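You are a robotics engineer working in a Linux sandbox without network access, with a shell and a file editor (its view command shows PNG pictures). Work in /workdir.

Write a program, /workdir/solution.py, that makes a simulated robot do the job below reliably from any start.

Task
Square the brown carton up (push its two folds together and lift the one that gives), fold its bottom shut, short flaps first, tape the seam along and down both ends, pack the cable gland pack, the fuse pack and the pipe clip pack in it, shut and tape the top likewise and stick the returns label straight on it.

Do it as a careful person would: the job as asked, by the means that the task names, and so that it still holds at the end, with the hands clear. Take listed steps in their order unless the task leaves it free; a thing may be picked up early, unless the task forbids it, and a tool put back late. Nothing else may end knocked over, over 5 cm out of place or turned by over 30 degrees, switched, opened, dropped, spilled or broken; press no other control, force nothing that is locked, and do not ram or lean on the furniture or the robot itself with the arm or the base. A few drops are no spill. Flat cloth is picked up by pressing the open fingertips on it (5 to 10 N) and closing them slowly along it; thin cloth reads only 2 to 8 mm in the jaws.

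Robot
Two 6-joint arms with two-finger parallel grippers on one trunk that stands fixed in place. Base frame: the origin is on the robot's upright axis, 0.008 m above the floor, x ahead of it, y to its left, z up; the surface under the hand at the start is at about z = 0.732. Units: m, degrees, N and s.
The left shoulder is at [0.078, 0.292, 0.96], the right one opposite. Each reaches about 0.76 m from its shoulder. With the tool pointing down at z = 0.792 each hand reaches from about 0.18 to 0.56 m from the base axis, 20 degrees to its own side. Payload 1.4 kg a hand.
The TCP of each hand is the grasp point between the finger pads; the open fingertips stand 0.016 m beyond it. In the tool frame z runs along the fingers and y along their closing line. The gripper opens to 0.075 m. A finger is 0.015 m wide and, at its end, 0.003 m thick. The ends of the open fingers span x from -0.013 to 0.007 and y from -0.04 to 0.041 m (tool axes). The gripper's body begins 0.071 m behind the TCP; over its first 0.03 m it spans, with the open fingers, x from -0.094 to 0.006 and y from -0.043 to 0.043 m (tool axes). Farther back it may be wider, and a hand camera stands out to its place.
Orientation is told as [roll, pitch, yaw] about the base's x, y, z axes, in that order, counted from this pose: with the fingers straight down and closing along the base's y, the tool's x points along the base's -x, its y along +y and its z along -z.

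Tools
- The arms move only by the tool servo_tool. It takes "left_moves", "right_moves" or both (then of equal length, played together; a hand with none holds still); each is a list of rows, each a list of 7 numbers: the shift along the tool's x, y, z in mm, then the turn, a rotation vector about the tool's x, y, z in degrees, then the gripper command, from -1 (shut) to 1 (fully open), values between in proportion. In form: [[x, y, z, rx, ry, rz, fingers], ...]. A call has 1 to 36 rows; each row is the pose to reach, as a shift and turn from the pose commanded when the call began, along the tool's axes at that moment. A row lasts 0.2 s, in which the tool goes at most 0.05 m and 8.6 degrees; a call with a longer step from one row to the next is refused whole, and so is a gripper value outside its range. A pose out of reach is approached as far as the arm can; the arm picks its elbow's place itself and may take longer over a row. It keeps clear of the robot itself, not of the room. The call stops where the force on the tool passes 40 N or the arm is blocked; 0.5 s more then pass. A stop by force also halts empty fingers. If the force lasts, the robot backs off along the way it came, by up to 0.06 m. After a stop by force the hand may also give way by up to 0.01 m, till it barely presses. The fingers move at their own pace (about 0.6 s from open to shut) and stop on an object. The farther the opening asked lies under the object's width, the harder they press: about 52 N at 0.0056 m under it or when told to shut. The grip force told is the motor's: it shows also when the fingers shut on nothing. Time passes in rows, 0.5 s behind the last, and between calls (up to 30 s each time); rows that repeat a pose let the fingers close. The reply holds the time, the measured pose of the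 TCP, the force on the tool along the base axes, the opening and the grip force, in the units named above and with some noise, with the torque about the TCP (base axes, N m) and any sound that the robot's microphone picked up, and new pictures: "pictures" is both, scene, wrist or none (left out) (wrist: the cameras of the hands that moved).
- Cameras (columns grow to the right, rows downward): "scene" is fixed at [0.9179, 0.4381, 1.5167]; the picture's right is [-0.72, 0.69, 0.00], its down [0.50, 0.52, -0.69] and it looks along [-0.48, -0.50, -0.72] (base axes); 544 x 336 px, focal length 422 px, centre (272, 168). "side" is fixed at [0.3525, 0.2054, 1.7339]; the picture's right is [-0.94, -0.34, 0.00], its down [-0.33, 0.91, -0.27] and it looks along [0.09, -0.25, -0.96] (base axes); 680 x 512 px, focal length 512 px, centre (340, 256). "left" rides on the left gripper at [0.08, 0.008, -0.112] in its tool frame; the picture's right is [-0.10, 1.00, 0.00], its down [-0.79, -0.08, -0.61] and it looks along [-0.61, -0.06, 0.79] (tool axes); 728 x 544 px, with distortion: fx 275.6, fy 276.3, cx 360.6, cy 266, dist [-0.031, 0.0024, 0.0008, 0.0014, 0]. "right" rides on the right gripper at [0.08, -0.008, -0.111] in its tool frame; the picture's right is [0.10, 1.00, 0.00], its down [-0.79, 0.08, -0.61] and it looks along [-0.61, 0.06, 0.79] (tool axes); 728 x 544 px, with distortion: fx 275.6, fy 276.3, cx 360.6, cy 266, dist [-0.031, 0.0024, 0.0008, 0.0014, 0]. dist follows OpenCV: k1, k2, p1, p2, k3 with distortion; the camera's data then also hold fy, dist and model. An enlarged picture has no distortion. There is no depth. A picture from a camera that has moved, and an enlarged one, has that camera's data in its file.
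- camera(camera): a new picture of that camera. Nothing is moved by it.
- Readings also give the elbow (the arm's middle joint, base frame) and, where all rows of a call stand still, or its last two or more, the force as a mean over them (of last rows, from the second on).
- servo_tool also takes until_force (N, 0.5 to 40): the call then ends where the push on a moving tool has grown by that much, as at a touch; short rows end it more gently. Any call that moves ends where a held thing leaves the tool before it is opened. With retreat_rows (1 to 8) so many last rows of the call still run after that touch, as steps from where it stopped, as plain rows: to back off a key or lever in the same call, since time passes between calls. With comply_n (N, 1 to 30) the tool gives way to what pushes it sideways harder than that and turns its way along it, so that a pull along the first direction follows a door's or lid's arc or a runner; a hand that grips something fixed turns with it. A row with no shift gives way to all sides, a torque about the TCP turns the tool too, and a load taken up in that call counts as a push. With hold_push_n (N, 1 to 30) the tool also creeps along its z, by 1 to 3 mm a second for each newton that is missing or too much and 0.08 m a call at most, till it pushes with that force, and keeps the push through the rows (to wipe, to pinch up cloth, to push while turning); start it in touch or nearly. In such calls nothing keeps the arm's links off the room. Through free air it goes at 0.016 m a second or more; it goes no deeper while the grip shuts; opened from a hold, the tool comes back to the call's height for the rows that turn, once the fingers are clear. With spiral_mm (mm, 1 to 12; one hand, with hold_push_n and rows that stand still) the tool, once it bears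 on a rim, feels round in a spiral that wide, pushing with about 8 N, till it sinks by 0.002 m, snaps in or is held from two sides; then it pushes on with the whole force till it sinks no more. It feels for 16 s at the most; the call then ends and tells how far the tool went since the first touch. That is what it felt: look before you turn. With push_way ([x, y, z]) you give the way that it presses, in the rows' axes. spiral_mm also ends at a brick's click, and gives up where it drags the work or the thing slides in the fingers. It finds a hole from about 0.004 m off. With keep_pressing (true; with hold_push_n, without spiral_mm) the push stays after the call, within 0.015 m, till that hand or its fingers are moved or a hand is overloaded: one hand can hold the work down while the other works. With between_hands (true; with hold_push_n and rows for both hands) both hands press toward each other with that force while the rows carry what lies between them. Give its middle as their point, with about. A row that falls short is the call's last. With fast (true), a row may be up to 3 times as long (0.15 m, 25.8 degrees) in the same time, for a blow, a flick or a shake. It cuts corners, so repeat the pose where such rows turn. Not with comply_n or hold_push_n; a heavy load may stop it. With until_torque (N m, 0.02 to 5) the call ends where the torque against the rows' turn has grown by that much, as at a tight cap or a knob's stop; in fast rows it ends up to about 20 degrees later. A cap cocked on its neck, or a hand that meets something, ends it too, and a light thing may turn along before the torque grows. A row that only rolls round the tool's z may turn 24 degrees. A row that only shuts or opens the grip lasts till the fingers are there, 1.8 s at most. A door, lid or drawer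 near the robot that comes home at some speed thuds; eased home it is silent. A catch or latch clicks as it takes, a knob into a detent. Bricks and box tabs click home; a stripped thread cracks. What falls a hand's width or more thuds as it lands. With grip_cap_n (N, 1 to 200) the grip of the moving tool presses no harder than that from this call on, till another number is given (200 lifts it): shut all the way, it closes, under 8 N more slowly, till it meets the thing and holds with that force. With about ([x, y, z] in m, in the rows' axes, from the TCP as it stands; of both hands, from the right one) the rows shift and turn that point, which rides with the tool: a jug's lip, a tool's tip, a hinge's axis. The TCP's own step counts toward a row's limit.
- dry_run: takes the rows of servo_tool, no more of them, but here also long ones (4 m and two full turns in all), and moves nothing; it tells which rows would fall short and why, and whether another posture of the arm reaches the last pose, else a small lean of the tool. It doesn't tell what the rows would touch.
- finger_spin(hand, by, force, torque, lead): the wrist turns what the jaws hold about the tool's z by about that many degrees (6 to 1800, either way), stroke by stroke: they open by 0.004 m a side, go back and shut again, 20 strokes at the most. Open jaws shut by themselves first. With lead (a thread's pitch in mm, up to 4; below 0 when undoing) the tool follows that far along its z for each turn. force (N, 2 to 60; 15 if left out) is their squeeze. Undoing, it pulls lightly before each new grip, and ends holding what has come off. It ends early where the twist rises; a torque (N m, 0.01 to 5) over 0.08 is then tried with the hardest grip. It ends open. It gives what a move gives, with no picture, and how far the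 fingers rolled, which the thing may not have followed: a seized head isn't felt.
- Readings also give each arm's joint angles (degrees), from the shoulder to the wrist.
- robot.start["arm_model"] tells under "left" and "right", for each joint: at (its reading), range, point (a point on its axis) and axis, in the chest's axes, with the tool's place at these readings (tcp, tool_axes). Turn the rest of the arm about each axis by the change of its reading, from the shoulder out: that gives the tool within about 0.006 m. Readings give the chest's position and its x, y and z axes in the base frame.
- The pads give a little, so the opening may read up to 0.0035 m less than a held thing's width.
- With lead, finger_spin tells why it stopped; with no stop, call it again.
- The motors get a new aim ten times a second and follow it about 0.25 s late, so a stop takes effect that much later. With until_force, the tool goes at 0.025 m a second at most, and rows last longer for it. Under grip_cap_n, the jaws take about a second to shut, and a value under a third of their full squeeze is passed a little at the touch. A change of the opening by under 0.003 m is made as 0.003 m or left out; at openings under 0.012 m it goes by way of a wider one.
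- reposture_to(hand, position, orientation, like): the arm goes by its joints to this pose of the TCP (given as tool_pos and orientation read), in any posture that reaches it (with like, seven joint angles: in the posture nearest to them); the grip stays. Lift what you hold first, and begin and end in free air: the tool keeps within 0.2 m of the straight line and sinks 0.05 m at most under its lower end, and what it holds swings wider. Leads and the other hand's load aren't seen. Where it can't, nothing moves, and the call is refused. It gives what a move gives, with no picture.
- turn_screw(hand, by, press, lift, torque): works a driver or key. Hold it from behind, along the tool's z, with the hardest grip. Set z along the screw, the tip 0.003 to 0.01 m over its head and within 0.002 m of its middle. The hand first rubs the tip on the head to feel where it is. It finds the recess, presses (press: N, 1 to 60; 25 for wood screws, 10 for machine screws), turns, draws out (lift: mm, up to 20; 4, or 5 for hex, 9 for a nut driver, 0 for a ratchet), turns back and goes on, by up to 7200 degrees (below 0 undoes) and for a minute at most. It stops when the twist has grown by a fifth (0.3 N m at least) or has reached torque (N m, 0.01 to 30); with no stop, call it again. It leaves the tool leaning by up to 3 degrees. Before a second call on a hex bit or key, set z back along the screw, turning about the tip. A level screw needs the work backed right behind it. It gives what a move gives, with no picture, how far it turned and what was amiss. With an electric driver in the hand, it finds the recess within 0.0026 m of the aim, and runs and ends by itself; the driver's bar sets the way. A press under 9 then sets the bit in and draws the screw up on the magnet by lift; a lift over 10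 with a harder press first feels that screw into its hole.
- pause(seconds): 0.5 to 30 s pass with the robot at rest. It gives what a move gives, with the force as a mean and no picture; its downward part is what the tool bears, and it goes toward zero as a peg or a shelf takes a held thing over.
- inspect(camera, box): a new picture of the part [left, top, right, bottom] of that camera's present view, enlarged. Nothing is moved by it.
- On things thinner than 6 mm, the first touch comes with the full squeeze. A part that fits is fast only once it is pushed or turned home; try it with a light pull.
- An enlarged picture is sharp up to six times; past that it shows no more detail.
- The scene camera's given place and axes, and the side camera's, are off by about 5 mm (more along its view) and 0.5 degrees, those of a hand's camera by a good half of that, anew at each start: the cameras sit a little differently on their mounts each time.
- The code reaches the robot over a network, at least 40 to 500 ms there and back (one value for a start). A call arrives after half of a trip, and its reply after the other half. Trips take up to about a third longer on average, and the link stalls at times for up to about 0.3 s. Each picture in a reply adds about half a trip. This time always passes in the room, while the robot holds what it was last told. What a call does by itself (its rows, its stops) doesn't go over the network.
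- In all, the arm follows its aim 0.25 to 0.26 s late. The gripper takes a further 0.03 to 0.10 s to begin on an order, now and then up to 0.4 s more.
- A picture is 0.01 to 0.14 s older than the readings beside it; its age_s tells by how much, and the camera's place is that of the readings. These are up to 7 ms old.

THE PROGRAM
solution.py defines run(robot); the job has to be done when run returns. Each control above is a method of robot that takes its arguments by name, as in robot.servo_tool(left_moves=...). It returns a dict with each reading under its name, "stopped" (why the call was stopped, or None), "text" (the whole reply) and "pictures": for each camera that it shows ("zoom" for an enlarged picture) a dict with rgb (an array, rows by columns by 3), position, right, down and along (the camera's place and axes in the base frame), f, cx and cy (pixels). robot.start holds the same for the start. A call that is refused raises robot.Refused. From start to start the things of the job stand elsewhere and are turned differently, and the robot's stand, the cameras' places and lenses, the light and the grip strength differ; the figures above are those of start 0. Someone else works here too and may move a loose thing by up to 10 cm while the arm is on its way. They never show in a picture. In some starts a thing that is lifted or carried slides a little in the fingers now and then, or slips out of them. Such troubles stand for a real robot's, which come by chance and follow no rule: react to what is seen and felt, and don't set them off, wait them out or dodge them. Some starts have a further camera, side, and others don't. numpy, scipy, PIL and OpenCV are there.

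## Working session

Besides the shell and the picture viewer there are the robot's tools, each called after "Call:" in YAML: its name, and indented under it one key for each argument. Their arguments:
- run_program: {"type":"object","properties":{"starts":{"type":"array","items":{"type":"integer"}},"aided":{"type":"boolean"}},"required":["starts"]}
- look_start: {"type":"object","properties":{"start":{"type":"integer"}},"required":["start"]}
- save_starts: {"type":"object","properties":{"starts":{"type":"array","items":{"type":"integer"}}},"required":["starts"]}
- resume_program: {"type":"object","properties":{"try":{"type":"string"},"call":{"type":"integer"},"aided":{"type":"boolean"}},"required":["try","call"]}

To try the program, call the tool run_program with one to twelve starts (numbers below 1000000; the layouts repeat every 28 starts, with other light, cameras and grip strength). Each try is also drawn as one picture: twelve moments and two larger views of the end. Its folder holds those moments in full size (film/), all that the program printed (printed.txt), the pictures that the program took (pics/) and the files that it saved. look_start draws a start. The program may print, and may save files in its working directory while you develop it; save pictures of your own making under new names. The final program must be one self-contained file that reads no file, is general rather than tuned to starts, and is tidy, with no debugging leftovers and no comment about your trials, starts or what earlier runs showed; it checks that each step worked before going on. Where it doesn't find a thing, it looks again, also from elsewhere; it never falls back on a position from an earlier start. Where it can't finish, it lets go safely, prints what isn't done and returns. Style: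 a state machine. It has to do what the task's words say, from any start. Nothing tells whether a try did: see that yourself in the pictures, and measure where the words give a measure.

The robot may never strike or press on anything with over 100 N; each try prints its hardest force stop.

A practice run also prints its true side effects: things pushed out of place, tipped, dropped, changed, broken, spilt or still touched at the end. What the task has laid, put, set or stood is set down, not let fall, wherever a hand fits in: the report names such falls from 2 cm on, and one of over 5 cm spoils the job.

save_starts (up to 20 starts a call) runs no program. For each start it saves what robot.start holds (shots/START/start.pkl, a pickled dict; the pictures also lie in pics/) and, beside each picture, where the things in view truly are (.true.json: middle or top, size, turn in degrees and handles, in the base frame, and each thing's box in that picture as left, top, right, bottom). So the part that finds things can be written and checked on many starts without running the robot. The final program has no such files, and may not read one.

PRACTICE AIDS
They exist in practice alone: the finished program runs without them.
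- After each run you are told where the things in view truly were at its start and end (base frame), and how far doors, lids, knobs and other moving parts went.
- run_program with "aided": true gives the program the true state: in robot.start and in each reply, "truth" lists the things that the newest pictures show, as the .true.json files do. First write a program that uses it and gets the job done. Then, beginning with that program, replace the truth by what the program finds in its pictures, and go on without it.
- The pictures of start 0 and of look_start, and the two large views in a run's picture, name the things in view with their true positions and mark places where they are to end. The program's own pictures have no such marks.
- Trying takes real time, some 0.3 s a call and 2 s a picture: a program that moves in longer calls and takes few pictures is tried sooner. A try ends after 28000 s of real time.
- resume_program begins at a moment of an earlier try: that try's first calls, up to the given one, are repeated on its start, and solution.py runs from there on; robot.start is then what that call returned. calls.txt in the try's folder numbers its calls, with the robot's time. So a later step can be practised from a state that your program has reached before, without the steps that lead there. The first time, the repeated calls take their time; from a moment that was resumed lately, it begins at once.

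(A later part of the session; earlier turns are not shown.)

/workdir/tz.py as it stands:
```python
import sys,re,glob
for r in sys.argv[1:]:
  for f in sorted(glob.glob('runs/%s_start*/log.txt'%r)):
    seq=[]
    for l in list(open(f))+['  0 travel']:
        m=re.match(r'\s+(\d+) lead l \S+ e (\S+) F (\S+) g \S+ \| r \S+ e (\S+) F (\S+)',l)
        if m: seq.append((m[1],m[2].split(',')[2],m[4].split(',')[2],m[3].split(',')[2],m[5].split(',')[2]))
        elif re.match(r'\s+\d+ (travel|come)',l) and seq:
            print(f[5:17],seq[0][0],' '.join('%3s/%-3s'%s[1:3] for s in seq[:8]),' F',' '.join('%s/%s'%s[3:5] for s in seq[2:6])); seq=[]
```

Call:
run_program:
  starts: [457,458,459,460,461,462,463,464]
  aided: true

```text
start 457: the program ran to its end; ended at 1195 s after 894 calls; force stops 0; side effects: none; picture: runs/176_start457/film.png
truly, at the start (base frame, m): brown carton middle [0.472, 0.092, 0.749], turned -62.0 degrees; cable gland pack middle [0.348, 0.263, 0.768], turned 104.0 degrees; brown carton inside top [0.433, 0.071, 0.826], turned -62.0 degrees; fuse pack middle [0.453, 0.469, 0.758], turned -151.0 degrees; pipe clip pack middle [0.34, 0.417, 0.767], turned 29.0 degrees; returns label middle [0.636, 0.27, 0.823], turned -52.0 degrees; brown carton left bottom flap middle [0.381, 0.083, 0.756], turned to 0.0 degrees (shut 90.0, open 0.0); brown carton front bottom flap middle [0.394, 0.05, 0.749], turned to 0.0 degrees (shut 90.0, open 0.0); brown carton left wall middle [0.455, 0.123, 0.756], turned to 2.0 degrees (shut 90.0, open 0.0); brown carton back bottom flap middle [0.466, -0.082, 0.759], turned to 0.0 degrees (shut 90.0, open 0.0); brown carton right bottom flap middle [0.486, -0.111, 0.752], turned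 to -0.0 degrees (shut 90.0, open 0.0); brown carton left top flap middle [0.53, 0.164, 0.756], turned to 0.0 degrees (shut 90.0, open 0.0); brown carton back wall middle [0.544, -0.039, 0.759], turned to 178.0 degrees (shut 90.0, open 0.0); brown carton front top flap middle [0.55, 0.135, 0.749], turned to 0.0 degrees (shut 90.0, open 0.0); brown carton back top flap middle [0.622, 0.003, 0.759], turned to 0.0 degrees (shut 90.0, open 0.0); label feeder middle [0.657, 0.286, 0.785], turned -52.0 degrees
truly, at the end (base frame, m): brown carton middle [0.51, -0.027, 0.8], turned -42.0 degrees; cable gland pack middle [0.519, -0.086, 0.775], turned 136.0 degrees; brown carton inside top [0.458, -0.084, 0.755], turned -42.0 degrees; fuse pack middle [0.501, -0.118, 0.804], turned 137.0 degrees; pipe clip pack middle [0.469, -0.137, 0.774], turned -40.0 degrees; returns label middle [0.483, -0.06, 0.853], turned -133.0 degrees; brown carton back top flap middle [0.436, -0.115, 0.851], turned to 90.2 degrees (shut 90.0, open 0.0); brown carton back wall middle [0.41, -0.144, 0.8], turned to 92.0 degrees (shut 90.0, open 0.0); brown carton right top flap middle [0.514, -0.136, 0.847], turned to 89.9 degrees (shut 90.0, open 0.0); brown carton left top flap middle [0.406, -0.035, 0.847], turned to 89.9 degrees (shut 90.0, open 0.0); brown carton front top flap middle [0.484, -0.055, 0.851], turned to 90.2 degrees (shut 90.0, open 0.0); brown carton right wall middle [0.543, -0.16, 0.8], turned to 88.0 degrees (shut 90.0, open 0.0); brown carton back bottom flap middle [0.436, -0.115, 0.749], turned to 90.0 degrees (shut 90.0, open 0.0); brown carton left wall middle [0.377, -0.01, 0.8], turned to 88.0 degrees (shut 90.0, open 0.0); brown carton left bottom flap middle [0.406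, -0.035, 0.753], turned to 89.7 degrees (shut 90.0, open 0.0); brown carton front bottom flap middle [0.484, -0.055, 0.749], turned to 90.0 degrees (shut 90.0, open 0.0)
truly, parts that move: brown carton left bottom flap turns from 90 (shut) to 0 (open) degrees: 0 at the start, 0 to 117.7 on the way, 89.7 at the end; brown carton front bottom flap turns from 90 (shut) to 0 (open) degrees: 0 at the start, -2.8 to 90.3 on the way, 90 at the end; brown carton left wall turns from 90 (shut) to 0 (open) degrees: 2 at the start, 2 to 135 on the way, 88 at the end; brown carton back bottom flap turns from 90 (shut) to 0 (open) degrees: 0 at the start, -7.7 to 90.3 on the way, 90 at the end; brown carton right bottom flap turns from 90 (shut) to 0 (open) degrees: -0 at the start, -0 to 114.9 on the way, 89.7 at the end; brown carton left top flap turns from 90 (shut) to 0 (open) degrees: 0 at the start, 0 to 118.7 on the way, 89.9 at the end; brown carton back wall turns from 90 (shut) to 0 (open) degrees: 178 at the start, 45 to 178 on the way, 92 at the end; brown carton front top flap turns from 90 (shut) to 0 (open) degrees: 0 at the start, -7.8 to 90.3 on the way, 90.2 at the end

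start 458: the program ran to its end; ended at 1382 s after 859 calls; force stops 0; side effects: none; picture: runs/176_start458/film.png
truly, at the start (base frame, m): brown carton middle [0.598, -0.157, 0.745], turned -86.0 degrees; cable gland pack middle [0.486, 0.054, 0.763], turned 113.0 degrees; brown carton inside top [0.553, -0.16, 0.822], turned -86.0 degrees; fuse pack middle [0.607, 0.081, 0.753], turned 115.0 degrees; pipe clip pack middle [0.553, 0.281, 0.762], turned 142.0 degrees; returns label middle [0.719, 0.063, 0.819], turned -72.0 degrees; brown carton front bottom flap middle [0.509, -0.163, 0.745], turned to 0.0 degrees (shut 90.0, open 0.0); brown carton left bottom flap middle [0.511, -0.127, 0.752], turned to 0.0 degrees (shut 90.0, open 0.0); brown carton back bottom flap middle [0.519, -0.312, 0.754], turned to 0.0 degrees (shut 90.0, open 0.0); brown carton right bottom flap middle [0.526, -0.347, 0.748], turned to -0.0 degrees (shut 90.0, open 0.0); brown carton left wall middle [0.595, -0.122, 0.752], turned to 2.0 degrees (shut 90.0, open 0.0); brown carton back wall middle [0.608, -0.306, 0.754], turned to 178.0 degrees (shut 90.0, open 0.0); brown carton left top flap middle [0.68, -0.116, 0.752], turned to 0.0 degrees (shut 90.0, open 0.0); brown carton front top flap middle [0.686, -0.151, 0.745], turned to 0.0 degrees (shut 90.0, open 0.0); brown carton back top flap middle [0.697, -0.3, 0.754], turned to 0.0 degrees (shut 90.0, open 0.0)
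truly, at the end (base frame, m): brown carton middle [0.549, -0.026, 0.796], turned -38.0 degrees; cable gland pack middle [0.571, -0.085, 0.77], turned 137.0 degrees; brown carton inside top [0.501, -0.087, 0.751], turned -38.0 degrees; fuse pack middle [0.548, -0.124, 0.8], turned 141.0 degrees; pipe clip pack middle [0.525, -0.144, 0.769], turned 143.0 degrees; returns label middle [0.525, -0.069, 0.848], turned -127.0 degrees; brown carton back top flap middle [0.482, -0.12, 0.846], turned to 90.2 degrees (shut 90.0, open 0.0); brown carton back wall middle [0.458, -0.151, 0.796], turned to 92.0 degrees (shut 90.0, open 0.0); brown carton left top flap middle [0.446, -0.042, 0.843], turned to 89.9 degrees (shut 90.0, open 0.0); brown carton right top flap middle [0.561, -0.135, 0.843], turned to 89.9 degrees (shut 90.0, open 0.0); brown carton front top flap middle [0.525, -0.056, 0.846], turned to 90.3 degrees (shut 90.0, open 0.0); brown carton left wall middle [0.415, -0.02, 0.796], turned to 88.0 degrees (shut 90.0, open 0.0); brown carton back bottom flap middle [0.482, -0.12, 0.745], turned to 90.0 degrees (shut 90.0, open 0.0); brown carton right wall middle [0.592, -0.157, 0.796], turned to 88.0 degrees (shut 90.0, open 0.0); brown carton left bottom flap middle [0.446, -0.042, 0.749], turned to 89.7 degrees (shut 90.0, open 0.0); brown carton front bottom flap middle [0.525, -0.056, 0.745], turned to 90.0 degrees (shut 90.0, open 0.0)
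truly, parts that move: brown carton front bottom flap turns from 90 (shut) to 0 (open) degrees: 0 at the start, 0 to 90.3 on the way, 90 at the end; brown carton left bottom flap turns from 90 (shut) to 0 (open) degrees: 0 at the start, 0 to 119.3 on the way, 89.7 at the end; brown carton back bottom flap turns from 90 (shut) to 0 (open) degrees: 0 at the start, -7.9 to 90.3 on the way, 90 at the end; brown carton right bottom flap turns from 90 (shut) to 0 (open) degrees: -0 at the start, -0 to 113.9 on the way, 89.7 at the end; brown carton left wall turns from 90 (shut) to 0 (open) degrees: 2 at the start, 2 to 135 on the way, 88 at the end; brown carton back wall turns from 90 (shut) to 0 (open) degrees: 178 at the start, 45 to 178 on the way, 92 at the end; brown carton left top flap turns from 90 (shut) to 0 (open) degrees: 0 at the start, 0 to 115.7 on the way, 89.9 at the end; brown carton front top flap turns from 90 (shut) to 0 (open) degrees: 0 at the start, -8.6 to 90.3 on the way, 90.3 at the end

start 459: the program ran to its end; ended at 1025 s after 679 calls; force stops 0; side effects: none; picture: runs/176_start459/film.png
truly, at the start (base frame, m): brown carton middle [0.489, -0.015, 0.733], turned -92.0 degrees; cable gland pack middle [0.418, 0.203, 0.751], turned 3.0 degrees; brown carton inside top [0.444, -0.014, 0.81], turned -92.0 degrees; fuse pack middle [0.545, 0.378, 0.741], turned -25.0 degrees; pipe clip pack middle [0.405, 0.321, 0.75], turned 40.0 degrees; returns label middle [0.631, 0.227, 0.806], turned -91.0 degrees; brown carton front bottom flap middle [0.4, -0.013, 0.733], turned to 0.0 degrees (shut 90.0, open 0.0); brown carton left bottom flap middle [0.405, 0.022, 0.739], turned to 0.0 degrees (shut 90.0,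 open 0.0); brown carton back bottom flap middle [0.395, -0.162, 0.742], turned to 0.0 degrees (shut 90.0, open 0.0); brown carton right bottom flap middle [0.398, -0.198, 0.736], turned to -0.0 degrees (shut 90.0, open 0.0); brown carton left wall middle [0.49, 0.02, 0.739], turned to 2.0 degrees (shut 90.0, open 0.0); brown carton back wall middle [0.484, -0.165, 0.742], turned to 178.0 degrees (shut 90.0, open 0.0); brown carton right wall middle [0.483, -0.201, 0.736], turned to 2.0 degrees (shut 90.0, open 0.0); brown carton left top flap middle [0.575, 0.017, 0.739], turned to 0.0 degrees (shut 90.0, open 0.0); brown carton front top flap middle [0.578, -0.018, 0.733], turned to 0.0 degrees (shut 90.0, open 0.0); brown carton back top flap middle [0.573, -0.168, 0.742], turned to 0.0 degrees (shut 90.0, open 0.0)
truly, at the end (base frame, m): brown carton middle [0.491, -0.031, 0.784], turned -42.0 degrees; cable gland pack middle [0.501, -0.09, 0.758], turned -49.0 degrees; brown carton inside top [0.44, -0.088, 0.739], turned -42.0 degrees; fuse pack middle [0.481, -0.126, 0.788], turned -42.0 degrees; pipe clip pack middle [0.457, -0.147, 0.757], turned -38.0 degrees; returns label middle [0.464, -0.06, 0.836], turned -131.0 degrees; brown carton back top flap middle [0.418, -0.121, 0.834], turned to 90.2 degrees (shut 90.0, open 0.0); brown carton back wall middle [0.393, -0.149, 0.784], turned to 92.1 degrees (shut 90.0, open 0.0); brown carton right top flap middle [0.496, -0.14, 0.83], turned to 90.0 degrees (shut 90.0, open 0.0); brown carton left top flap middle [0.388, -0.04, 0.83], turned to 90.0 degrees (shut 90.0, open 0.0); brown carton front top flap middle [0.466, -0.06, 0.834], turned to 90.3 degrees (shut 90.0, open 0.0); brown carton right wall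 middle [0.526, -0.165, 0.784], turned to 87.9 degrees (shut 90.0, open 0.0); brown carton back bottom flap middle [0.418, -0.121, 0.733], turned to 90.0 degrees (shut 90.0, open 0.0); blue tape gun middle [0.482, -0.437, 0.76], turned 5.0 degrees; brown carton left wall middle [0.358, -0.016, 0.784], turned to 87.9 degrees (shut 90.0, open 0.0); brown carton left bottom flap middle [0.388, -0.04, 0.737], turned to 89.7 degrees (shut 90.0, open 0.0)
truly, parts that move: brown carton front bottom flap turns from 90 (shut) to 0 (open) degrees: 0 at the start, -0.5 to 90.3 on the way, 90 at the end; brown carton left bottom flap turns from 90 (shut) to 0 (open) degrees: 0 at the start, 0 to 113.2 on the way, 89.7 at the end; brown carton back bottom flap turns from 90 (shut) to 0 (open) degrees: 0 at the start, -13.8 to 90.3 on the way, 90 at the end; brown carton right bottom flap turns from 90 (shut) to 0 (open) degrees: -0 at the start, -0 to 115.2 on the way, 89.7 at the end; brown carton left wall turns from 90 (shut) to 0 (open) degrees: 2 at the start, 2 to 135 on the way, 87.9 at the end; brown carton back wall turns from 90 (shut) to 0 (open) degrees: 178 at the start, 45 to 178 on the way, 92.1 at the end; brown carton right wall turns from 90 (shut) to 0 (open) degrees: 2 at the start, 2 to 135 on the way, 87.9 at the end; brown carton left top flap turns from 90 (shut) to 0 (open) degrees: 0 at the start, 0 to 118.1 on the way, 90 at the end

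start 460: the program ran to its end; ended at 1007 s after 687 calls; force stops 0; side effects: none; picture: runs/176_start460/film.png
truly, at the start (base frame, m): brown carton middle [0.357, -0.014, 0.735], turned -67.0 degrees; cable gland pack middle [0.298, 0.248, 0.753], turned 95.0 degrees; brown carton inside top [0.316, -0.031, 0.812], turned -67.0 degrees; fuse pack middle [0.416, 0.208, 0.743], turned -52.0 degrees; pipe clip pack middle [0.425, 0.462, 0.752], turned -160.0 degrees; returns label middle [0.526, 0.287, 0.809], turned -100.0 degrees; brown carton left bottom flap middle [0.265, -0.015, 0.742], turned to 0.0 degrees (shut 90.0, open 0.0); brown carton front bottom flap middle [0.275, -0.049, 0.735], turned to 0.0 degrees (shut 90.0, open 0.0); brown carton left wall middle [0.343, 0.018, 0.742], turned to 2.0 degrees (shut 90.0, open 0.0); brown carton back bottom flap middle [0.333, -0.187, 0.744], turned to 0.0 degrees (shut 90.0, open 0.0); brown carton left top flap middle [0.422, 0.051, 0.742], turned to 0.0 degrees (shut 90.0, open 0.0); brown carton back wall middle [0.415, -0.153, 0.744], turned to 178.0 degrees (shut 90.0, open 0.0); brown carton front top flap middle [0.439, 0.02, 0.735], turned to 0.0 degrees (shut 90.0, open 0.0); label feeder middle [0.552, 0.283, 0.771], turned -100.0 degrees; brown carton back top flap middle [0.497, -0.118, 0.744], turned to 0.0 degrees (shut 90.0, open 0.0)
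truly, at the end (base frame, m): brown carton middle [0.484, -0.04, 0.786], turned -44.0 degrees; cable gland pack middle [0.494, -0.1, 0.76], turned 131.0 degrees; brown carton inside top [0.431, -0.095, 0.741], turned -44.0 degrees; fuse pack middle [0.469, -0.131, 0.79], turned -44.0 degrees; pipe clip pack middle [0.438, -0.148, 0.759], turned 140.0 degrees; returns label middle [0.459, -0.08, 0.838], turned -134.0 degrees; brown carton back top flap middle [0.408, -0.127, 0.836], turned to 90.2 degrees (shut 90.0, open 0.0); brown carton back wall middle [0.382, -0.154, 0.786], turned to 92.1 degrees (shut 90.0, open 0.0); brown carton right top flap middle [0.485, -0.149, 0.833], turned to 90.0 degrees (shut 90.0, open 0.0); brown carton left top flap middle [0.381, -0.045, 0.833], turned to 90.0 degrees (shut 90.0, open 0.0); brown carton front top flap middle [0.458, -0.068, 0.836], turned to 90.3 degrees (shut 90.0, open 0.0); brown carton right wall middle [0.513, -0.175, 0.786], turned to 87.9 degrees (shut 90.0, open 0.0); brown carton back bottom flap middle [0.408, -0.127, 0.735], turned to 90.0 degrees (shut 90.0, open 0.0); label feeder middle [0.552, 0.283, 0.771], turned -100.0 degrees; brown carton left wall middle [0.352, -0.02, 0.786], turned to 87.9 degrees (shut 90.0, open 0.0); brown carton left bottom flap middle [0.381, -0.045, 0.739], turned to 89.7 degrees (shut 90.0, open 0.0)
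truly, parts that move: brown carton left bottom flap turns from 90 (shut) to 0 (open) degrees: 0 at the start, 0 to 112.8 on the way, 89.7 at the end; brown carton front bottom flap turns from 90 (shut) to 0 (open) degrees: 0 at the start, -3.3 to 90.3 on the way, 90 at the end; brown carton left wall turns from 90 (shut) to 0 (open) degrees: 2 at the start, 2 to 135 on the way, 87.9 at the end; brown carton back bottom flap turns from 90 (shut) to 0 (open) degrees: 0 at the start, -12.5 to 90.3 on the way, 90 at the end; brown carton left top flap turns from 90 (shut) to 0 (open) degrees: 0 at the start, 0 to 117.9 on the way, 90 at the end; brown carton back wall turns from 90 (shut) to 0 (open) degrees: 178 at the start, 45 to 178 on the way, 92.1 at the end; brown carton front top flap turns from 90 (shut) to 0 (open) degrees: 0 at the start, -9.1 to 90.3 on the way, 90.3 at the end; brown carton back top flap turns from 90 (shut) to 0 (open) degrees: 0 at the start, -0.4 to 90.3 on the way, 90.2 at the end

start 461: the program ran to its end; ended at 1116 s after 726 calls; force stops 0; side effects: none; picture: runs/176_start461/film.png
truly, at the start (base frame, m): brown carton middle [0.429, -0.075, 0.741], turned -61.0 degrees; cable gland pack middle [0.307, 0.175, 0.759], turned 91.0 degrees; brown carton inside top [0.39, -0.096, 0.817], turned -61.0 degrees; fuse pack middle [0.428, 0.125, 0.749], turned -146.0 degrees; pipe clip pack middle [0.431, 0.262, 0.758], turned -95.0 degrees; returns label middle [0.575, 0.196, 0.814], turned -78.0 degrees; brown carton left bottom flap middle [0.338, -0.085, 0.747], turned to 0.0 degrees (shut 90.0, open 0.0); brown carton front bottom flap middle [0.352, -0.118, 0.741], turned to 0.0 degrees (shut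 90.0, open 0.0); brown carton left wall middle [0.412, -0.044, 0.747], turned to 2.0 degrees (shut 90.0, open 0.0); brown carton back bottom flap middle [0.424, -0.249, 0.75], turned to 0.0 degrees (shut 90.0, open 0.0); brown carton left top flap middle [0.487, -0.003, 0.747], turned to 0.0 degrees (shut 90.0, open 0.0); brown carton back wall middle [0.502, -0.206, 0.75], turned to 178.0 degrees (shut 90.0, open 0.0); brown carton front top flap middle [0.507, -0.032, 0.741], turned to 0.0 degrees (shut 90.0, open 0.0); brown carton right bottom flap middle [0.445, -0.278, 0.743], turned to -0.0 degrees (shut 90.0, open 0.0); label feeder middle [0.601, 0.201, 0.776], turned -78.0 degrees; brown carton right wall middle [0.519, -0.237, 0.743], turned to 2.0 degrees (shut 90.0, open 0.0)
truly, at the end (base frame, m): brown carton middle [0.491, -0.034, 0.791], turned -43.0 degrees; cable gland pack middle [0.497, -0.092, 0.766], turned 130.0 degrees; brown carton inside top [0.438, -0.089, 0.747], turned -43.0 degrees; fuse pack middle [0.475, -0.124, 0.796], turned 136.0 degrees; pipe clip pack middle [0.452, -0.147, 0.765], turned -40.0 degrees; returns label middle [0.464, -0.063, 0.845], turned -133.0 degrees; brown carton back top flap middle [0.415, -0.121, 0.842], turned to 90.2 degrees (shut 90.0, open 0.0); brown carton back wall middle [0.389, -0.149, 0.791], turned to 92.1 degrees (shut 90.0, open 0.0); brown carton right top flap middle [0.493, -0.143, 0.838], turned to 90.0 degrees (shut 90.0, open 0.0); brown carton left top flap middle [0.387, -0.04, 0.838], turned to 90.0 degrees (shut 90.0, open 0.0); brown carton front top flap middle [0.464, -0.061, 0.842], turned to 90.3 degrees (shut 90.0, open 0.0); brown carton right wall middle [0.521, -0.168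, 0.791], turned to 87.9 degrees (shut 90.0, open 0.0); brown carton back bottom flap middle [0.415, -0.121, 0.741], turned to 90.0 degrees (shut 90.0, open 0.0); brown carton left wall middle [0.358, -0.014, 0.791], turned to 87.9 degrees (shut 90.0, open 0.0); brown carton left bottom flap middle [0.387, -0.04, 0.744], turned to 89.7 degrees (shut 90.0, open 0.0); brown carton front bottom flap middle [0.464, -0.061, 0.741], turned to 90.0 degrees (shut 90.0, open 0.0)
truly, parts that move: brown carton left bottom flap turns from 90 (shut) to 0 (open) degrees: 0 at the start, 0 to 111.6 on the way, 89.7 at the end; brown carton front bottom flap turns from 90 (shut) to 0 (open) degrees: 0 at the start, -4.2 to 90.3 on the way, 90 at the end; brown carton left wall turns from 90 (shut) to 0 (open) degrees: 2 at the start, 2 to 135 on the way, 87.9 at the end; brown carton back bottom flap turns from 90 (shut) to 0 (open) degrees: 0 at the start, -8.6 to 90.3 on the way, 90 at the end; brown carton left top flap turns from 90 (shut) to 0 (open) degrees: 0 at the start, 0 to 117.3 on the way, 90 at the end; brown carton back wall turns from 90 (shut) to 0 (open) degrees: 178 at the start, 45 to 178 on the way, 92.1 at the end; brown carton front top flap turns from 90 (shut) to 0 (open) degrees: 0 at the start, -9.4 to 90.3 on the way, 90.3 at the end; brown carton right bottom flap turns from 90 (shut) to 0 (open) degrees: -0 at the start, -0 to 114.1 on the way, 89.7 at the end

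start 462: the program ran to its end; ended at 1228 s after 753 calls; force stops 0; side effects: none; picture: runs/176_start462/film.png
truly, at the start (base frame, m): brown carton middle [0.459, -0.199, 0.743], turned -82.0 degrees; cable gland pack middle [0.522, 0.021, 0.762], turned 158.0 degrees; brown carton inside top [0.415, -0.205, 0.82], turned -82.0 degrees; fuse pack middle [0.447, 0.171, 0.752], turned -37.0 degrees; pipe clip pack middle [0.401, 0.007, 0.761], turned -131.0 degrees; returns label middle [0.607, 0.17, 0.817], turned -98.0 degrees; brown carton left bottom flap middle [0.37, -0.175, 0.75], turned to 0.0 degrees (shut 90.0, open 0.0); brown carton front bottom flap middle [0.371, -0.21, 0.743], turned to 0.0 degrees (shut 90.0, open 0.0); brown carton back bottom flap middle [0.39, -0.359, 0.752], turned to 0.0 degrees (shut 90.0, open 0.0); brown carton left wall middle [0.454, -0.164, 0.75], turned to 2.0 degrees (shut 90.0, open 0.0); brown carton back wall middle [0.478, -0.347, 0.752], turned to 178.0 degrees (shut 90.0, open 0.0); brown carton left top flap middle [0.538, -0.153, 0.75], turned to 0.0 degrees (shut 90.0, open 0.0); brown carton front top flap middle [0.547, -0.187, 0.743], turned to 0.0 degrees (shut 90.0, open 0.0); brown carton back top flap middle [0.567, -0.336, 0.752], turned to 0.0 degrees (shut 90.0, open 0.0)
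truly, at the end (base frame, m): brown carton middle [0.504, -0.037, 0.794], turned -43.0 degrees; cable gland pack middle [0.515, -0.089, 0.769], turned 135.0 degrees; brown carton inside top [0.452, -0.093, 0.749], turned -43.0 degrees; fuse pack middle [0.487, -0.129, 0.798], turned -43.0 degrees; pipe clip pack middle [0.465, -0.148, 0.768], turned 142.0 degrees; returns label middle [0.472, -0.067, 0.847], turned -132.0 degrees; brown carton back top flap middle [0.429, -0.125, 0.845], turned to 90.2 degrees (shut 90.0, open 0.0); brown carton back wall middle [0.403, -0.153, 0.794], turned to 92.0 degrees (shut 90.0, open 0.0); brown carton right top flap middle [0.507, -0.146, 0.841], turned to 90.0 degrees (shut 90.0, open 0.0); brown carton left top flap middle [0.4, -0.044, 0.841], turned to 90.0 degrees (shut 90.0, open 0.0); brown carton front top flap middle [0.478, -0.065, 0.844], turned to 90.3 degrees (shut 90.0, open 0.0); brown carton right wall middle [0.536, -0.171, 0.794], turned to 88.0 degrees (shut 90.0, open 0.0); brown carton back bottom flap middle [0.429, -0.125, 0.743], turned to 90.0 degrees (shut 90.0, open 0.0); brown carton left wall middle [0.371, -0.019, 0.794], turned to 88.0 degrees (shut 90.0, open 0.0); brown carton left bottom flap middle [0.4, -0.044, 0.747], turned to 89.7 degrees (shut 90.0, open 0.0); brown carton front bottom flap middle [0.478, -0.065, 0.743], turned to 90.0 degrees (shut 90.0, open 0.0)
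truly, parts that move: brown carton left bottom flap turns from 90 (shut) to 0 (open) degrees: 0 at the start, 0 to 115.5 on the way, 89.7 at the end; brown carton front bottom flap turns from 90 (shut) to 0 (open) degrees: 0 at the start, 0 to 90.3 on the way, 90 at the end; brown carton back bottom flap turns from 90 (shut) to 0 (open) degrees: 0 at the start, -8 to 90.3 on the way, 90 at the end; brown carton left wall turns from 90 (shut) to 0 (open) degrees: 2 at the start, 2 to 135 on the way, 88 at the end; brown carton back wall turns from 90 (shut) to 0 (open) degrees: 178 at the start, 45 to 178 on the way, 92 at the end; brown carton left top flap turns from 90 (shut) to 0 (open) degrees: 0 at the start, 0 to 116 on the way, 90 at the end; brown carton front top flap turns from 90 (shut) to 0 (open) degrees: 0 at the start, -8.9 to 90.3 on the way, 90.3 at the end; brown carton back top flap turns from 90 (shut) to 0 (open) degrees: 0 at the start, -0.4 to 90.3 on the way, 90.2 at the end

start 463: the program ran to its end; ended at 783 s after 517 calls; force stops 0; side effects: none; picture: runs/176_start463/film.png
truly, at the start (base frame, m): brown carton middle [0.357, -0.135, 0.746], turned -136.0 degrees; cable gland pack middle [0.362, 0.109, 0.764], turned 141.0 degrees; brown carton inside top [0.326, -0.103, 0.823], turned -136.0 degrees; fuse pack middle [0.441, 0.184, 0.754], turned -152.0 degrees; pipe clip pack middle [0.579, 0.113, 0.763], turned -135.0 degrees; returns label middle [0.625, 0.006, 0.819], turned -108.0 degrees; brown carton left wall middle [0.382, -0.111, 0.752], turned to 2.0 degrees (shut 90.0, open 0.0); brown carton front bottom flap middle [0.295, -0.072, 0.746], turned to 0.0 degrees (shut 90.0, open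 0.0); brown carton left bottom flap middle [0.323, -0.05, 0.752], turned to 0.0 degrees (shut 90.0, open 0.0); brown carton back wall middle [0.249, -0.24, 0.755], turned to 178.0 degrees (shut 90.0, open 0.0); brown carton back bottom flap middle [0.187, -0.176, 0.755], turned to 0.0 degrees (shut 90.0, open 0.0); brown carton front top flap middle [0.418, -0.199, 0.746], turned to 0.0 degrees (shut 90.0, open 0.0); brown carton left top flap middle [0.441, -0.172, 0.752], turned to 0.0 degrees (shut 90.0, open 0.0); brown carton right bottom flap middle [0.165, -0.203, 0.748], turned to -0.0 degrees (shut 90.0, open 0.0); brown carton back top flap middle [0.311, -0.304, 0.755], turned to 0.0 degrees (shut 90.0, open 0.0); leaflet middle [0.569, -0.358, 0.877], turned -135.0 degrees
truly, at the end (base frame, m): brown carton middle [0.458, -0.062, 0.938], turned -49.0 degrees; cable gland pack middle [0.579, 0.284, 0.764], turned 166.0 degrees; brown carton inside top [0.515, -0.011, 0.893], turned -49.0 degrees; fuse pack middle [0.694, 0.223, 0.754], turned -179.0 degrees; pipe clip pack middle [0.582, 0.117, 0.763], turned -139.0 degrees; returns label middle [0.625, 0.006, 0.819], turned -108.0 degrees; brown carton front top flap middle [0.4, -0.113, 0.894], turned to 1.3 degrees (shut 90.0, open 0.0); brown carton right top flap middle [0.505, -0.172, 0.83], turned to 0.1 degrees (shut 90.0, open 0.0); brown carton left wall middle [0.414, 0.045, 0.871], turned to 87.7 degrees (shut 90.0, open 0.0); brown carton left bottom flap middle [0.469, 0.043, 0.895], turned to 89.9 degrees (shut 90.0, open 0.0); leaflet middle [0.569, -0.358, 0.877], turned -135.0 degrees; brown carton right wall middle [0.561, -0.123, 0.871], turned to 87.7 degrees (shut 90.0, open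 0.0); brown carton front bottom flap middle [0.505, -0.02, 0.929], turned to 90.2 degrees (shut 90.0, open 0.0); brown carton left top flap middle [0.358, -0.004, 0.83], turned to 0.2 degrees (shut 90.0, open 0.0); brown carton right bottom flap middle [0.567, -0.067, 0.892], turned to 89.9 degrees (shut 90.0, open 0.0); brown carton back top flap middle [0.458, -0.069, 0.762], turned to 2.6 degrees (shut 90.0, open 0.0)
truly, parts that move: brown carton left wall turns from 90 (shut) to 0 (open) degrees: 2 at the start, 2 to 135 on the way, 87.7 at the end; brown carton front bottom flap turns from 90 (shut) to 0 (open) degrees: 0 at the start, -2.3 to 90.3 on the way, 90.2 at the end; brown carton left bottom flap turns from 90 (shut) to 0 (open) degrees: 0 at the start, 0 to 113.2 on the way, 89.9 at the end; brown carton back wall turns from 90 (shut) to 0 (open) degrees: 178 at the start, 45 to 178 on the way, 92.3 at the end; brown carton back bottom flap turns from 90 (shut) to 0 (open) degrees: 0 at the start, -14 to 90.3 on the way, 90.2 at the end; brown carton front top flap turns from 90 (shut) to 0 (open) degrees: 0 at the start, -1.1 to 1.9 on the way, 1.3 at the end; brown carton left top flap turns from 90 (shut) to 0 (open) degrees: 0 at the start, 0 to 0.2 on the way, 0.2 at the end; brown carton right bottom flap turns from 90 (shut) to 0 (open) degrees: -0 at the start, -0 to 117.1 on the way, 89.9 at the end

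start 464: the program ran to its end; ended at 1242 s after 868 calls; force stops 0; side effects: none; picture: runs/176_start464/film.png
truly, at the start (base frame, m): brown carton middle [0.505, -0.146, 0.747], turned -111.0 degrees; cable gland pack middle [0.361, 0.223, 0.766], turned -94.0 degrees; brown carton inside top [0.463, -0.13, 0.824], turned -111.0 degrees; fuse pack middle [0.491, 0.052, 0.756], turned -177.0 degrees; pipe clip pack middle [0.499, 0.215, 0.765], turned 175.0 degrees; returns label middle [0.615, 0.075, 0.821], turned -99.0 degrees; brown carton back bottom flap middle [0.368, -0.254, 0.757], turned to 0.0 degrees (shut 90.0, open 0.0); brown carton front bottom flap middle [0.422, -0.114, 0.747], turned to 0.0 degrees (shut 90.0, open 0.0); brown carton left bottom flap middle [0.438, -0.083, 0.754], turned to 0.0 degrees (shut 90.0, open 0.0); brown carton back wall middle [0.451, -0.286, 0.757], turned to 178.0 degrees (shut 90.0, open 0.0); brown carton left wall middle [0.517, -0.113, 0.754], turned to 2.0 degrees (shut 90.0, open 0.0); brown carton back top flap middle [0.534, -0.318, 0.757], turned to 0.0 degrees (shut 90.0, open 0.0); brown carton front top flap middle [0.588, -0.178, 0.747], turned to 0.0 degrees (shut 90.0, open 0.0); brown carton left top flap middle [0.597, -0.144, 0.754], turned to 0.0 degrees (shut 90.0, open 0.0)
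truly, at the end (base frame, m): brown carton middle [0.493, -0.047, 0.798], turned -42.0 degrees; cable gland pack middle [0.512, -0.103, 0.773], turned -42.0 degrees; brown carton inside top [0.442, -0.104, 0.753], turned -42.0 degrees; fuse pack middle [0.498, -0.119, 0.803], turned 138.0 degrees; pipe clip pack middle [0.469, -0.142, 0.772], turned 139.0 degrees; returns label middle [0.47, -0.08, 0.851], turned -132.0 degrees; brown carton back top flap middle [0.42, -0.136, 0.849], turned to 90.2 degrees (shut 90.0, open 0.0); brown carton back wall middle [0.394, -0.164, 0.798], turned to 92.0 degrees (shut 90.0, open 0.0); brown carton right top flap middle [0.497, -0.156, 0.845], turned to 90.0 degrees (shut 90.0, open 0.0); brown carton left top flap middle [0.39, -0.055, 0.845], turned to 90.0 degrees (shut 90.0, open 0.0); brown carton front top flap middle [0.468, -0.075, 0.849], turned to 90.3 degrees (shut 90.0, open 0.0); brown carton right wall middle [0.526, -0.181, 0.798], turned to 88.0 degrees (shut 90.0, open 0.0); brown carton back bottom flap middle [0.42, -0.136, 0.747], turned to 90.0 degrees (shut 90.0, open 0.0); brown carton left wall middle [0.361, -0.03, 0.798], turned to 88.0 degrees (shut 90.0, open 0.0); brown carton left bottom flap middle [0.39, -0.055, 0.751], turned to 89.7 degrees (shut 90.0, open 0.0); brown carton front bottom flap middle [0.468, -0.075, 0.747], turned to 90.0 degrees (shut 90.0, open 0.0)
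truly, parts that move: brown carton back bottom flap turns from 90 (shut) to 0 (open) degrees: 0 at the start, -8 to 90.3 on the way, 90 at the end; brown carton front bottom flap turns from 90 (shut) to 0 (open) degrees: 0 at the start, 0 to 90.3 on the way, 90 at the end; brown carton left bottom flap turns from 90 (shut) to 0 (open) degrees: 0 at the start, 0 to 115.1 on the way, 89.7 at the end; brown carton back wall turns from 90 (shut) to 0 (open) degrees: 178 at the start, 45 to 178 on the way, 92 at the end; brown carton left wall turns from 90 (shut) to 0 (open) degrees: 2 at the start, 2 to 135 on the way, 88 at the end; brown carton back top flap turns from 90 (shut) to 0 (open) degrees: 0 at the start, -0.3 to 90.3 on the way, 90.2 at the end; brown carton front top flap turns from 90 (shut) to 0 (open) degrees: 0 at the start, -7.7 to 90.3 on the way, 90.3 at the end; brown carton left top flap turns from 90 (shut) to 0 (open) degrees: 0 at the start, 0 to 116.7 on the way, 90 at the end
```

```bash
cd /workdir; ./sm 176; python3 tz.py 176
```

```text
457: finish_tape@272 !SETBACK 305 the roller is off the seam [finish_tape, stick, roll] | END in check_label@884 894 1637s (1 events)
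458: park_gun@350 !STOP 351 row 31 (right hand): the held thing left the tool | !SOUND 351 [thud] | !SETBACK 352 an arm has been stopped [park_gun, put, travel, go, move, play, play] | finish_tape@639 !SETBACK 686 the tape has torn on the way [finish_tape] | END in check_label@849 859 1830s (4 events)
459: take_label@627 !STOP 642 row 2 (left hand): the held thing left the tool | END in check_label@669 679 1445s (1 events)
460: END in check_label@677 687 1413s (0 events)
461: stow_pack@441 !STOP 443 row 4 (left hand): the held thing left the tool | !SETBACK 444 an arm has been stopped [stow_pack, travel, go, move, play, play] | END in check_label@716 726 1464s (2 events)
462: square@114 !reach 142 right [-31.  55.  46.  90.  38. -28.] | END in check_label@743 753 1624s (1 events)
463: arrange@54 !STOP 87 row 4 (left hand): the held thing left the tool | !SETBACK 88 an arm has been stopped [arrange, put_aside, put, travel, go, move, play, play] | turn@390 !SETBACK 424 the carton is not as it should be [turn, lift_by_walls, locate] | turn@427 !SETBACK 442 the carton is not as it should be [turn, locate] | END in turn@499 517 1071s (8 events)
464: finish_tape@603 !SETBACK 634 the tape has not parted [finish_tape] | END in check_label@858 868 1709s (1 events)
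176_start457 393  -0/-1   -0/-1   -2/4     2/1     6/-2    7/-2    6/1     4/-1   F -0/0 0/1 1/1 -0/1
176_start457 507  -1/-2   -2/1    -0/-1    5/-2   10/-1   -0/4    -5/6    -4/2    F -2/-0 0/1 4/0 3/-0
176_start458 383   1/-2    0/-3    1/-3    2/-5   10/-3    5/4    -1/5    -2/4    F -2/-0 0/1 2/1 1/1
176_start459 307  -1/-4   -1/-4    1/-2    7/-2   10/-2   -0/5     0/6    -2/4    F -3/0 -1/1 3/1 4/1
176_start460 323  -1/-4    0/-4    1/-3    4/-3    2/-1    1/1     1/4    -1/1    F -2/-0 1/1 3/1 3/1
176_start461 334  -0/-1   -1/2     0/2     7/2     5/-1   -1/2    -1/2    -4/-3   F -0/-0 -1/1 -2/1 -1/0
176_start462 374  -1/-1   -1/-0    2/1     8/-2    5/-2    3/3    -3/3    -6/2    F -2/1 -1/1 2/2 2/1
176_start463 399  -1/-1    0/-1    2/0     4/2     1/1     5/3     2/19    1/9    F 1/-0 3/0 0/2 1/-1
176_start464 346   0/-1   -1/-1    2/0    10/-1   14/-2    2/1    -6/4    -6/2    F 1/0 1/1 1/1 2/1
176_start464 676   1/-0    3/-1    5/-1    3/-4    6/-5    7/-5    8/-2    3/-2   F -3/-1 -0/-2 4/3 0/3
```

```bash
cd /workdir; awk '$1>=396 && $1<=412' runs/176_start463/log.txt | grep -v "^~" | cut -c1-190; ls runs/176_start463/film; ./rips 176
```

```text
  397 settle l 277,-29,868 e 1,-1,2 F -3,4,4 g 0 # wall 88 bbf=90 fbf=90 ftf=2 lbf=90 rbf=90 @350,-149,871 y-46 t90 
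  398 settle l 275,-29,866 e -1,-1,0 F -3,3,3 g 0 # wall 88 bbf=90 fbf=90 ftf=2 lbf=90 rbf=90 @350,-149,871 y-46 t90 
  399 lead l 291,-47,865 e -2,-0,-1 F 2,-2,-3 g 0 | r 457,-208,871 e 0,0,-1 F 0,0,-1 g 0 # wall 88 bbf=90 fbf=90 ftf=2 lbf=90 rbf=90 @407,-98,871 y-46 t90 
  400 lead l 292,-47,866 e -1,-1,0 F 2,-2,-0 g 0 | r 453,-207,872 e -3,2,-1 F -2,2,-0 g 0 # wall 88 bbf=90 fbf=90 ftf=2 lbf=90 rbf=90 @403,-100,871 y-44 t90 
  401 lead l 292,-49,867 e -0,-2,2 F 6,-6,1 g 0 | r 452,-205,872 e -5,3,0 F -6,7,-0 g 0 # wall 88 bbf=90 fbf=90 lbf=90 rbf=90 @401,-100,871 y-43 t90 
  402 lead l 292,-50,873 e -0,-3,4 F 4,-4,3 g 0 | r 452,-205,877 e -4,3,2 F -7,6,0 g 0 # wall 88 bbf=90 fbf=90 lbf=90 rbf=90 @401,-100,874 y-42 t93 
  403 lead l 284,-43,870 e -11,-10,1 F 6,-7,0 g 0 | r 420,-221,876 e -1,4,1 F -6,6,2 g 0 # wall 88 bbf=90 fbf=90 lbf=90 rbf=90 @384,-110,872 y-50 t90 
  404 lead l 330,-15,938 e -6,-7,5 F 5,-6,1 g 0 | r 459,-197,943 e -3,3,3 F -6,8,-1 g 0 # wall 88 bbf=90 fbf=90 lbf=90 rbf=90 @422,-89,921 y-51 t112 
  405 lead l 359,1,868 e -6,-9,2 F 5,-7,1 g 0 | r 494,-176,890 e 4,7,19 F -5,9,-4 g 0 # wall 88 bbf=90 fbf=90 lbf=90 rbf=90 @450,-72,886 y-50 t123 
  406 lead l 361,5,866 e -3,-4,1 F 3,-3,-0 g 0 | r 495,-179,880 e 5,3,9 F -2,3,-3 g 0 # wall 88 bbf=90 fbf=90 lbf=90 rbf=90 @448,-73,889 y-50 t124 
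  407 lead l 363,9,864 e -1,-1,-1 F 1,-1,-1 g 0 | r 492,-183,869 e 2,-1,-2 F 0,1,-2 g 0 # wall 88 bbf=90 fbf=90 lbf=90 rbf=90 @466,-56,886 y-50 t135 
  408 lead l 350,31,865 e -2,0,-0 F -2,3,3 g 0 | r 503,-204,871 e -1,-1,-0 F 0,-0,0 g 0 # wall 88 btf=3 fbf=90 lbf=90 rbf=90 @458,-62,938 y-49 t151 
  409 travel l 307,301,1020 e -1,1,-2 F -1,0,5 g 0 # wall 88 bbf=90 btf=3 fbf=90 lbf=90 rbf=90 @488,-40,871 y-49 t151 
  410 travel r 307,-301,1022 e -1,-1,0 F -0,-0,-1 g 0 # wall 88 btf=3 fbf=90 lbf=90 rbf=90 @458,-62,938 y-49 t151 
00_0s.png
01_19s.png
02_63s.png
03_107s.png
04_138s.png
05_196s.png
06_243s.png
07_334s.png
08_413s.png
09_514s.png
10_707s.png
11_783s.png
176_457  s252:..RRR......R.RR f272:RRRRRRRRR.......R...........!<snap336> s440:..RRR......R.RR f459:RRRRRRRRR......RRR...<snap488> s746:..RRR......R.RR f765:R.RRRRRRRR.......R.................R...<snap812>
176_458  s301:..RRR......R.RR f320:RRRRRRRRR.......RRR...<snap350> s620:..RRR......R.RR f639:RRR.RRRRRR.......R.................<snap680>R...<snap686>! s730:..RRR......R.RR f749:RRRRRRRRR......RRR...<snap778>
176_459  s238:..RRR......R.RR f257:RRRRRRRRR.......RRR...<snap287> s547:..RRR......RRR f566:RRRRRRRRR.......RRR...<snap596>
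176_460  s252:..RRR......RRR f270:RRRRRRRRR.......RRR...<snap300> s554:..RRR......RRR f573:RRRRRRRRR.......RR.R...<snap604>
176_461  s265:..RRR......RRR f283:RRRRRRRRR.......RRR...<snap313> s597:..RRR......R.RR f616:RRRRRRRRR.......RRR...<snap646>
176_462  s301:..RRR......R.RR f320:RR.RRRRRRR.......RRR...<snap351> s611:..RRR......R.RR f630:RRRRRRRRR.......RRR...<snap660>
176_463  s326:..RRR......R.RR f346:RRRRRRRRR.......RRR...<snap376>
176_464  s272:..RRR......R.RR f291:.R.RRRRR.R.RR......RRR...<snap324> s583:..RRR......R.RR f603:R.RRRRRRR.R......RRR..<snap632>.! s724:..RRR......R.......R....R f754:R.RRRRRRRR.......RRR...<snap785>
```

View /workdir/runs/176_start463/film.png

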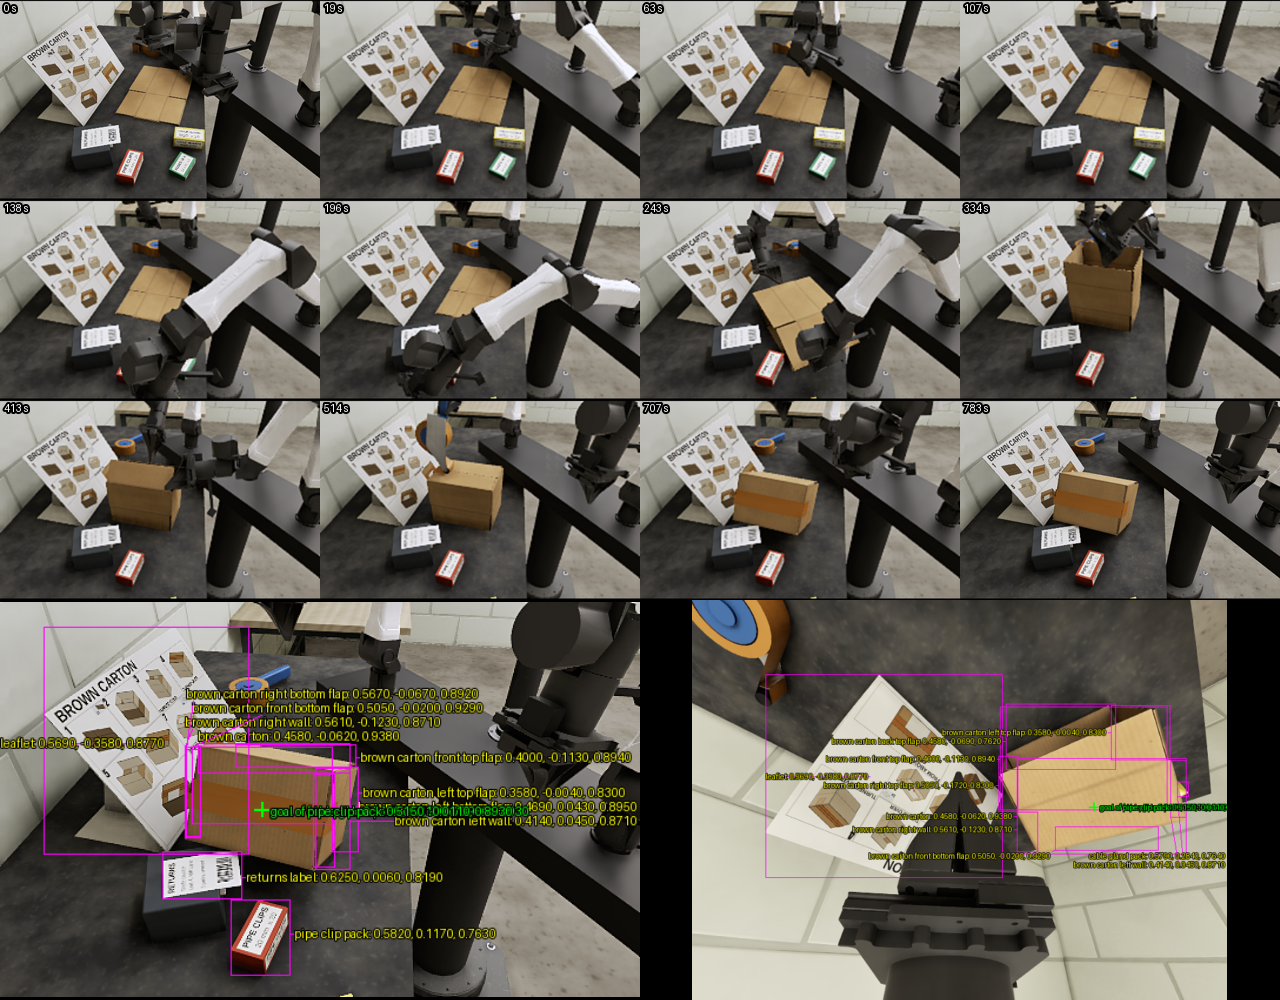

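```bash
cd /workdir; grep -n "def gripping" -A18 *.py | grep -v "^solution" | cut -d- -f3- | head -24; cat tn2.py; grep -n "JOINT_LOW" core.py | head -2
```

```text
plan.py:84:def gripping(toward, within, firmly=False):
    """Those of them in which the fingertips grip a face in that direction. Their edge on the camera's side is slippery,
    and the bevels on their backs do not grip firmly."""
    R, off = leaning(toward, within)
    x, y, z = (toward @ R).T
    on_bevel = np.abs(heading((z, np.abs(y))) - 49) < 7
    grips = (x < 0.55 * z) & (x > -0.8 * z) & ~(on_bevel & firmly)
    return R[grips], off[grips]


# ---------------------------------------------------------------- the carton

LENGTH, WIDTH, FLAP, BOARD, SLOT = 0.22, 0.15, 0.075, 0.004, 0.006
FLAT, OPENED, SHUT = 2, (0, 0, 0, 0), (90, 90, 90, 90)      # angles: of the corners at first, and of the flaps


def cuboid(size, middle=(0, 0, 0)):
    return np.array([(x, y, z) for x in (-0.5, 0.5) for y in (-0.5, 0.5) for z in (-0.5, 0.5)]) * size + middle


exec(open('ld.py').read())
import re,os
for d in sorted(sum((glob.glob('runs/%s_start*'%a) for a in sys.argv[1:]),[])):
    if not os.path.exists(d+'/log.txt') or not os.path.exists(d+'/log.pkl'): continue
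    L=open(d+'/log.txt').read().split('\n'); i=[k for k,l in enumerate(L) if re.match(r'= \d+ turn ',l)]
    if not i: continue
    j=next((k for k in range(i[0]+1,len(L)) if L[k][:1]=='='),len(L))
    leads=[l for l in L[i[0]:j] if ' lead ' in l]
    ns=[int(l.split()[0]) for l in leads][:7]; out=[]
    slip=any('slipped from between' in l for l in L[i[0]:j])
    drops=sum('slipped from the hand' in l and l[0]=='!' or 'left the tool' in l for l in L)
    if len(ns)<6: print(d,'short'); continue
    for k,n,b in mk.records(d[5:]):
        if k=='move' and n in (ns[2],ns[4],ns[5]):
            e=loads(b); l,r=e['arms']; ax=unit(l.force) if np.linalg.norm(l.force)>0 else X; ax=unit(ax*[1,1,0])
            def pr(a):
                x,y,z=(a.sign*ax)@a.T[:3,:3]; return '%d/%d'%(heading((z,x)),heading((z,y)))
            out.append('%s %s'%(pr(l),pr(r))+(' e %s %s'%(fmt([l.error()@ax,l.error()[2]],1000),fmt([-r.error()@ax,r.error()[2]],1000)) if n!=ns[2] else ''))
    print(d[5:].replace('start',''),'SLIP' if slip else '    ',drops,' | '.join(out),[re.findall(r' t(\d+)',l)[-1:] and int(re.findall(r' t(\d+)',l)[-1]) for l in leads[3:7]])
115:JOINT_LOW = np.array([-148, -88, 2, -88, 2, -118.0])
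249:        return np.minimum(np.minimum(q - self.offset - JOINT_LOW, JOINT_HIGH + self.offset - q).min(-1), slack * 1000 - 3)
```

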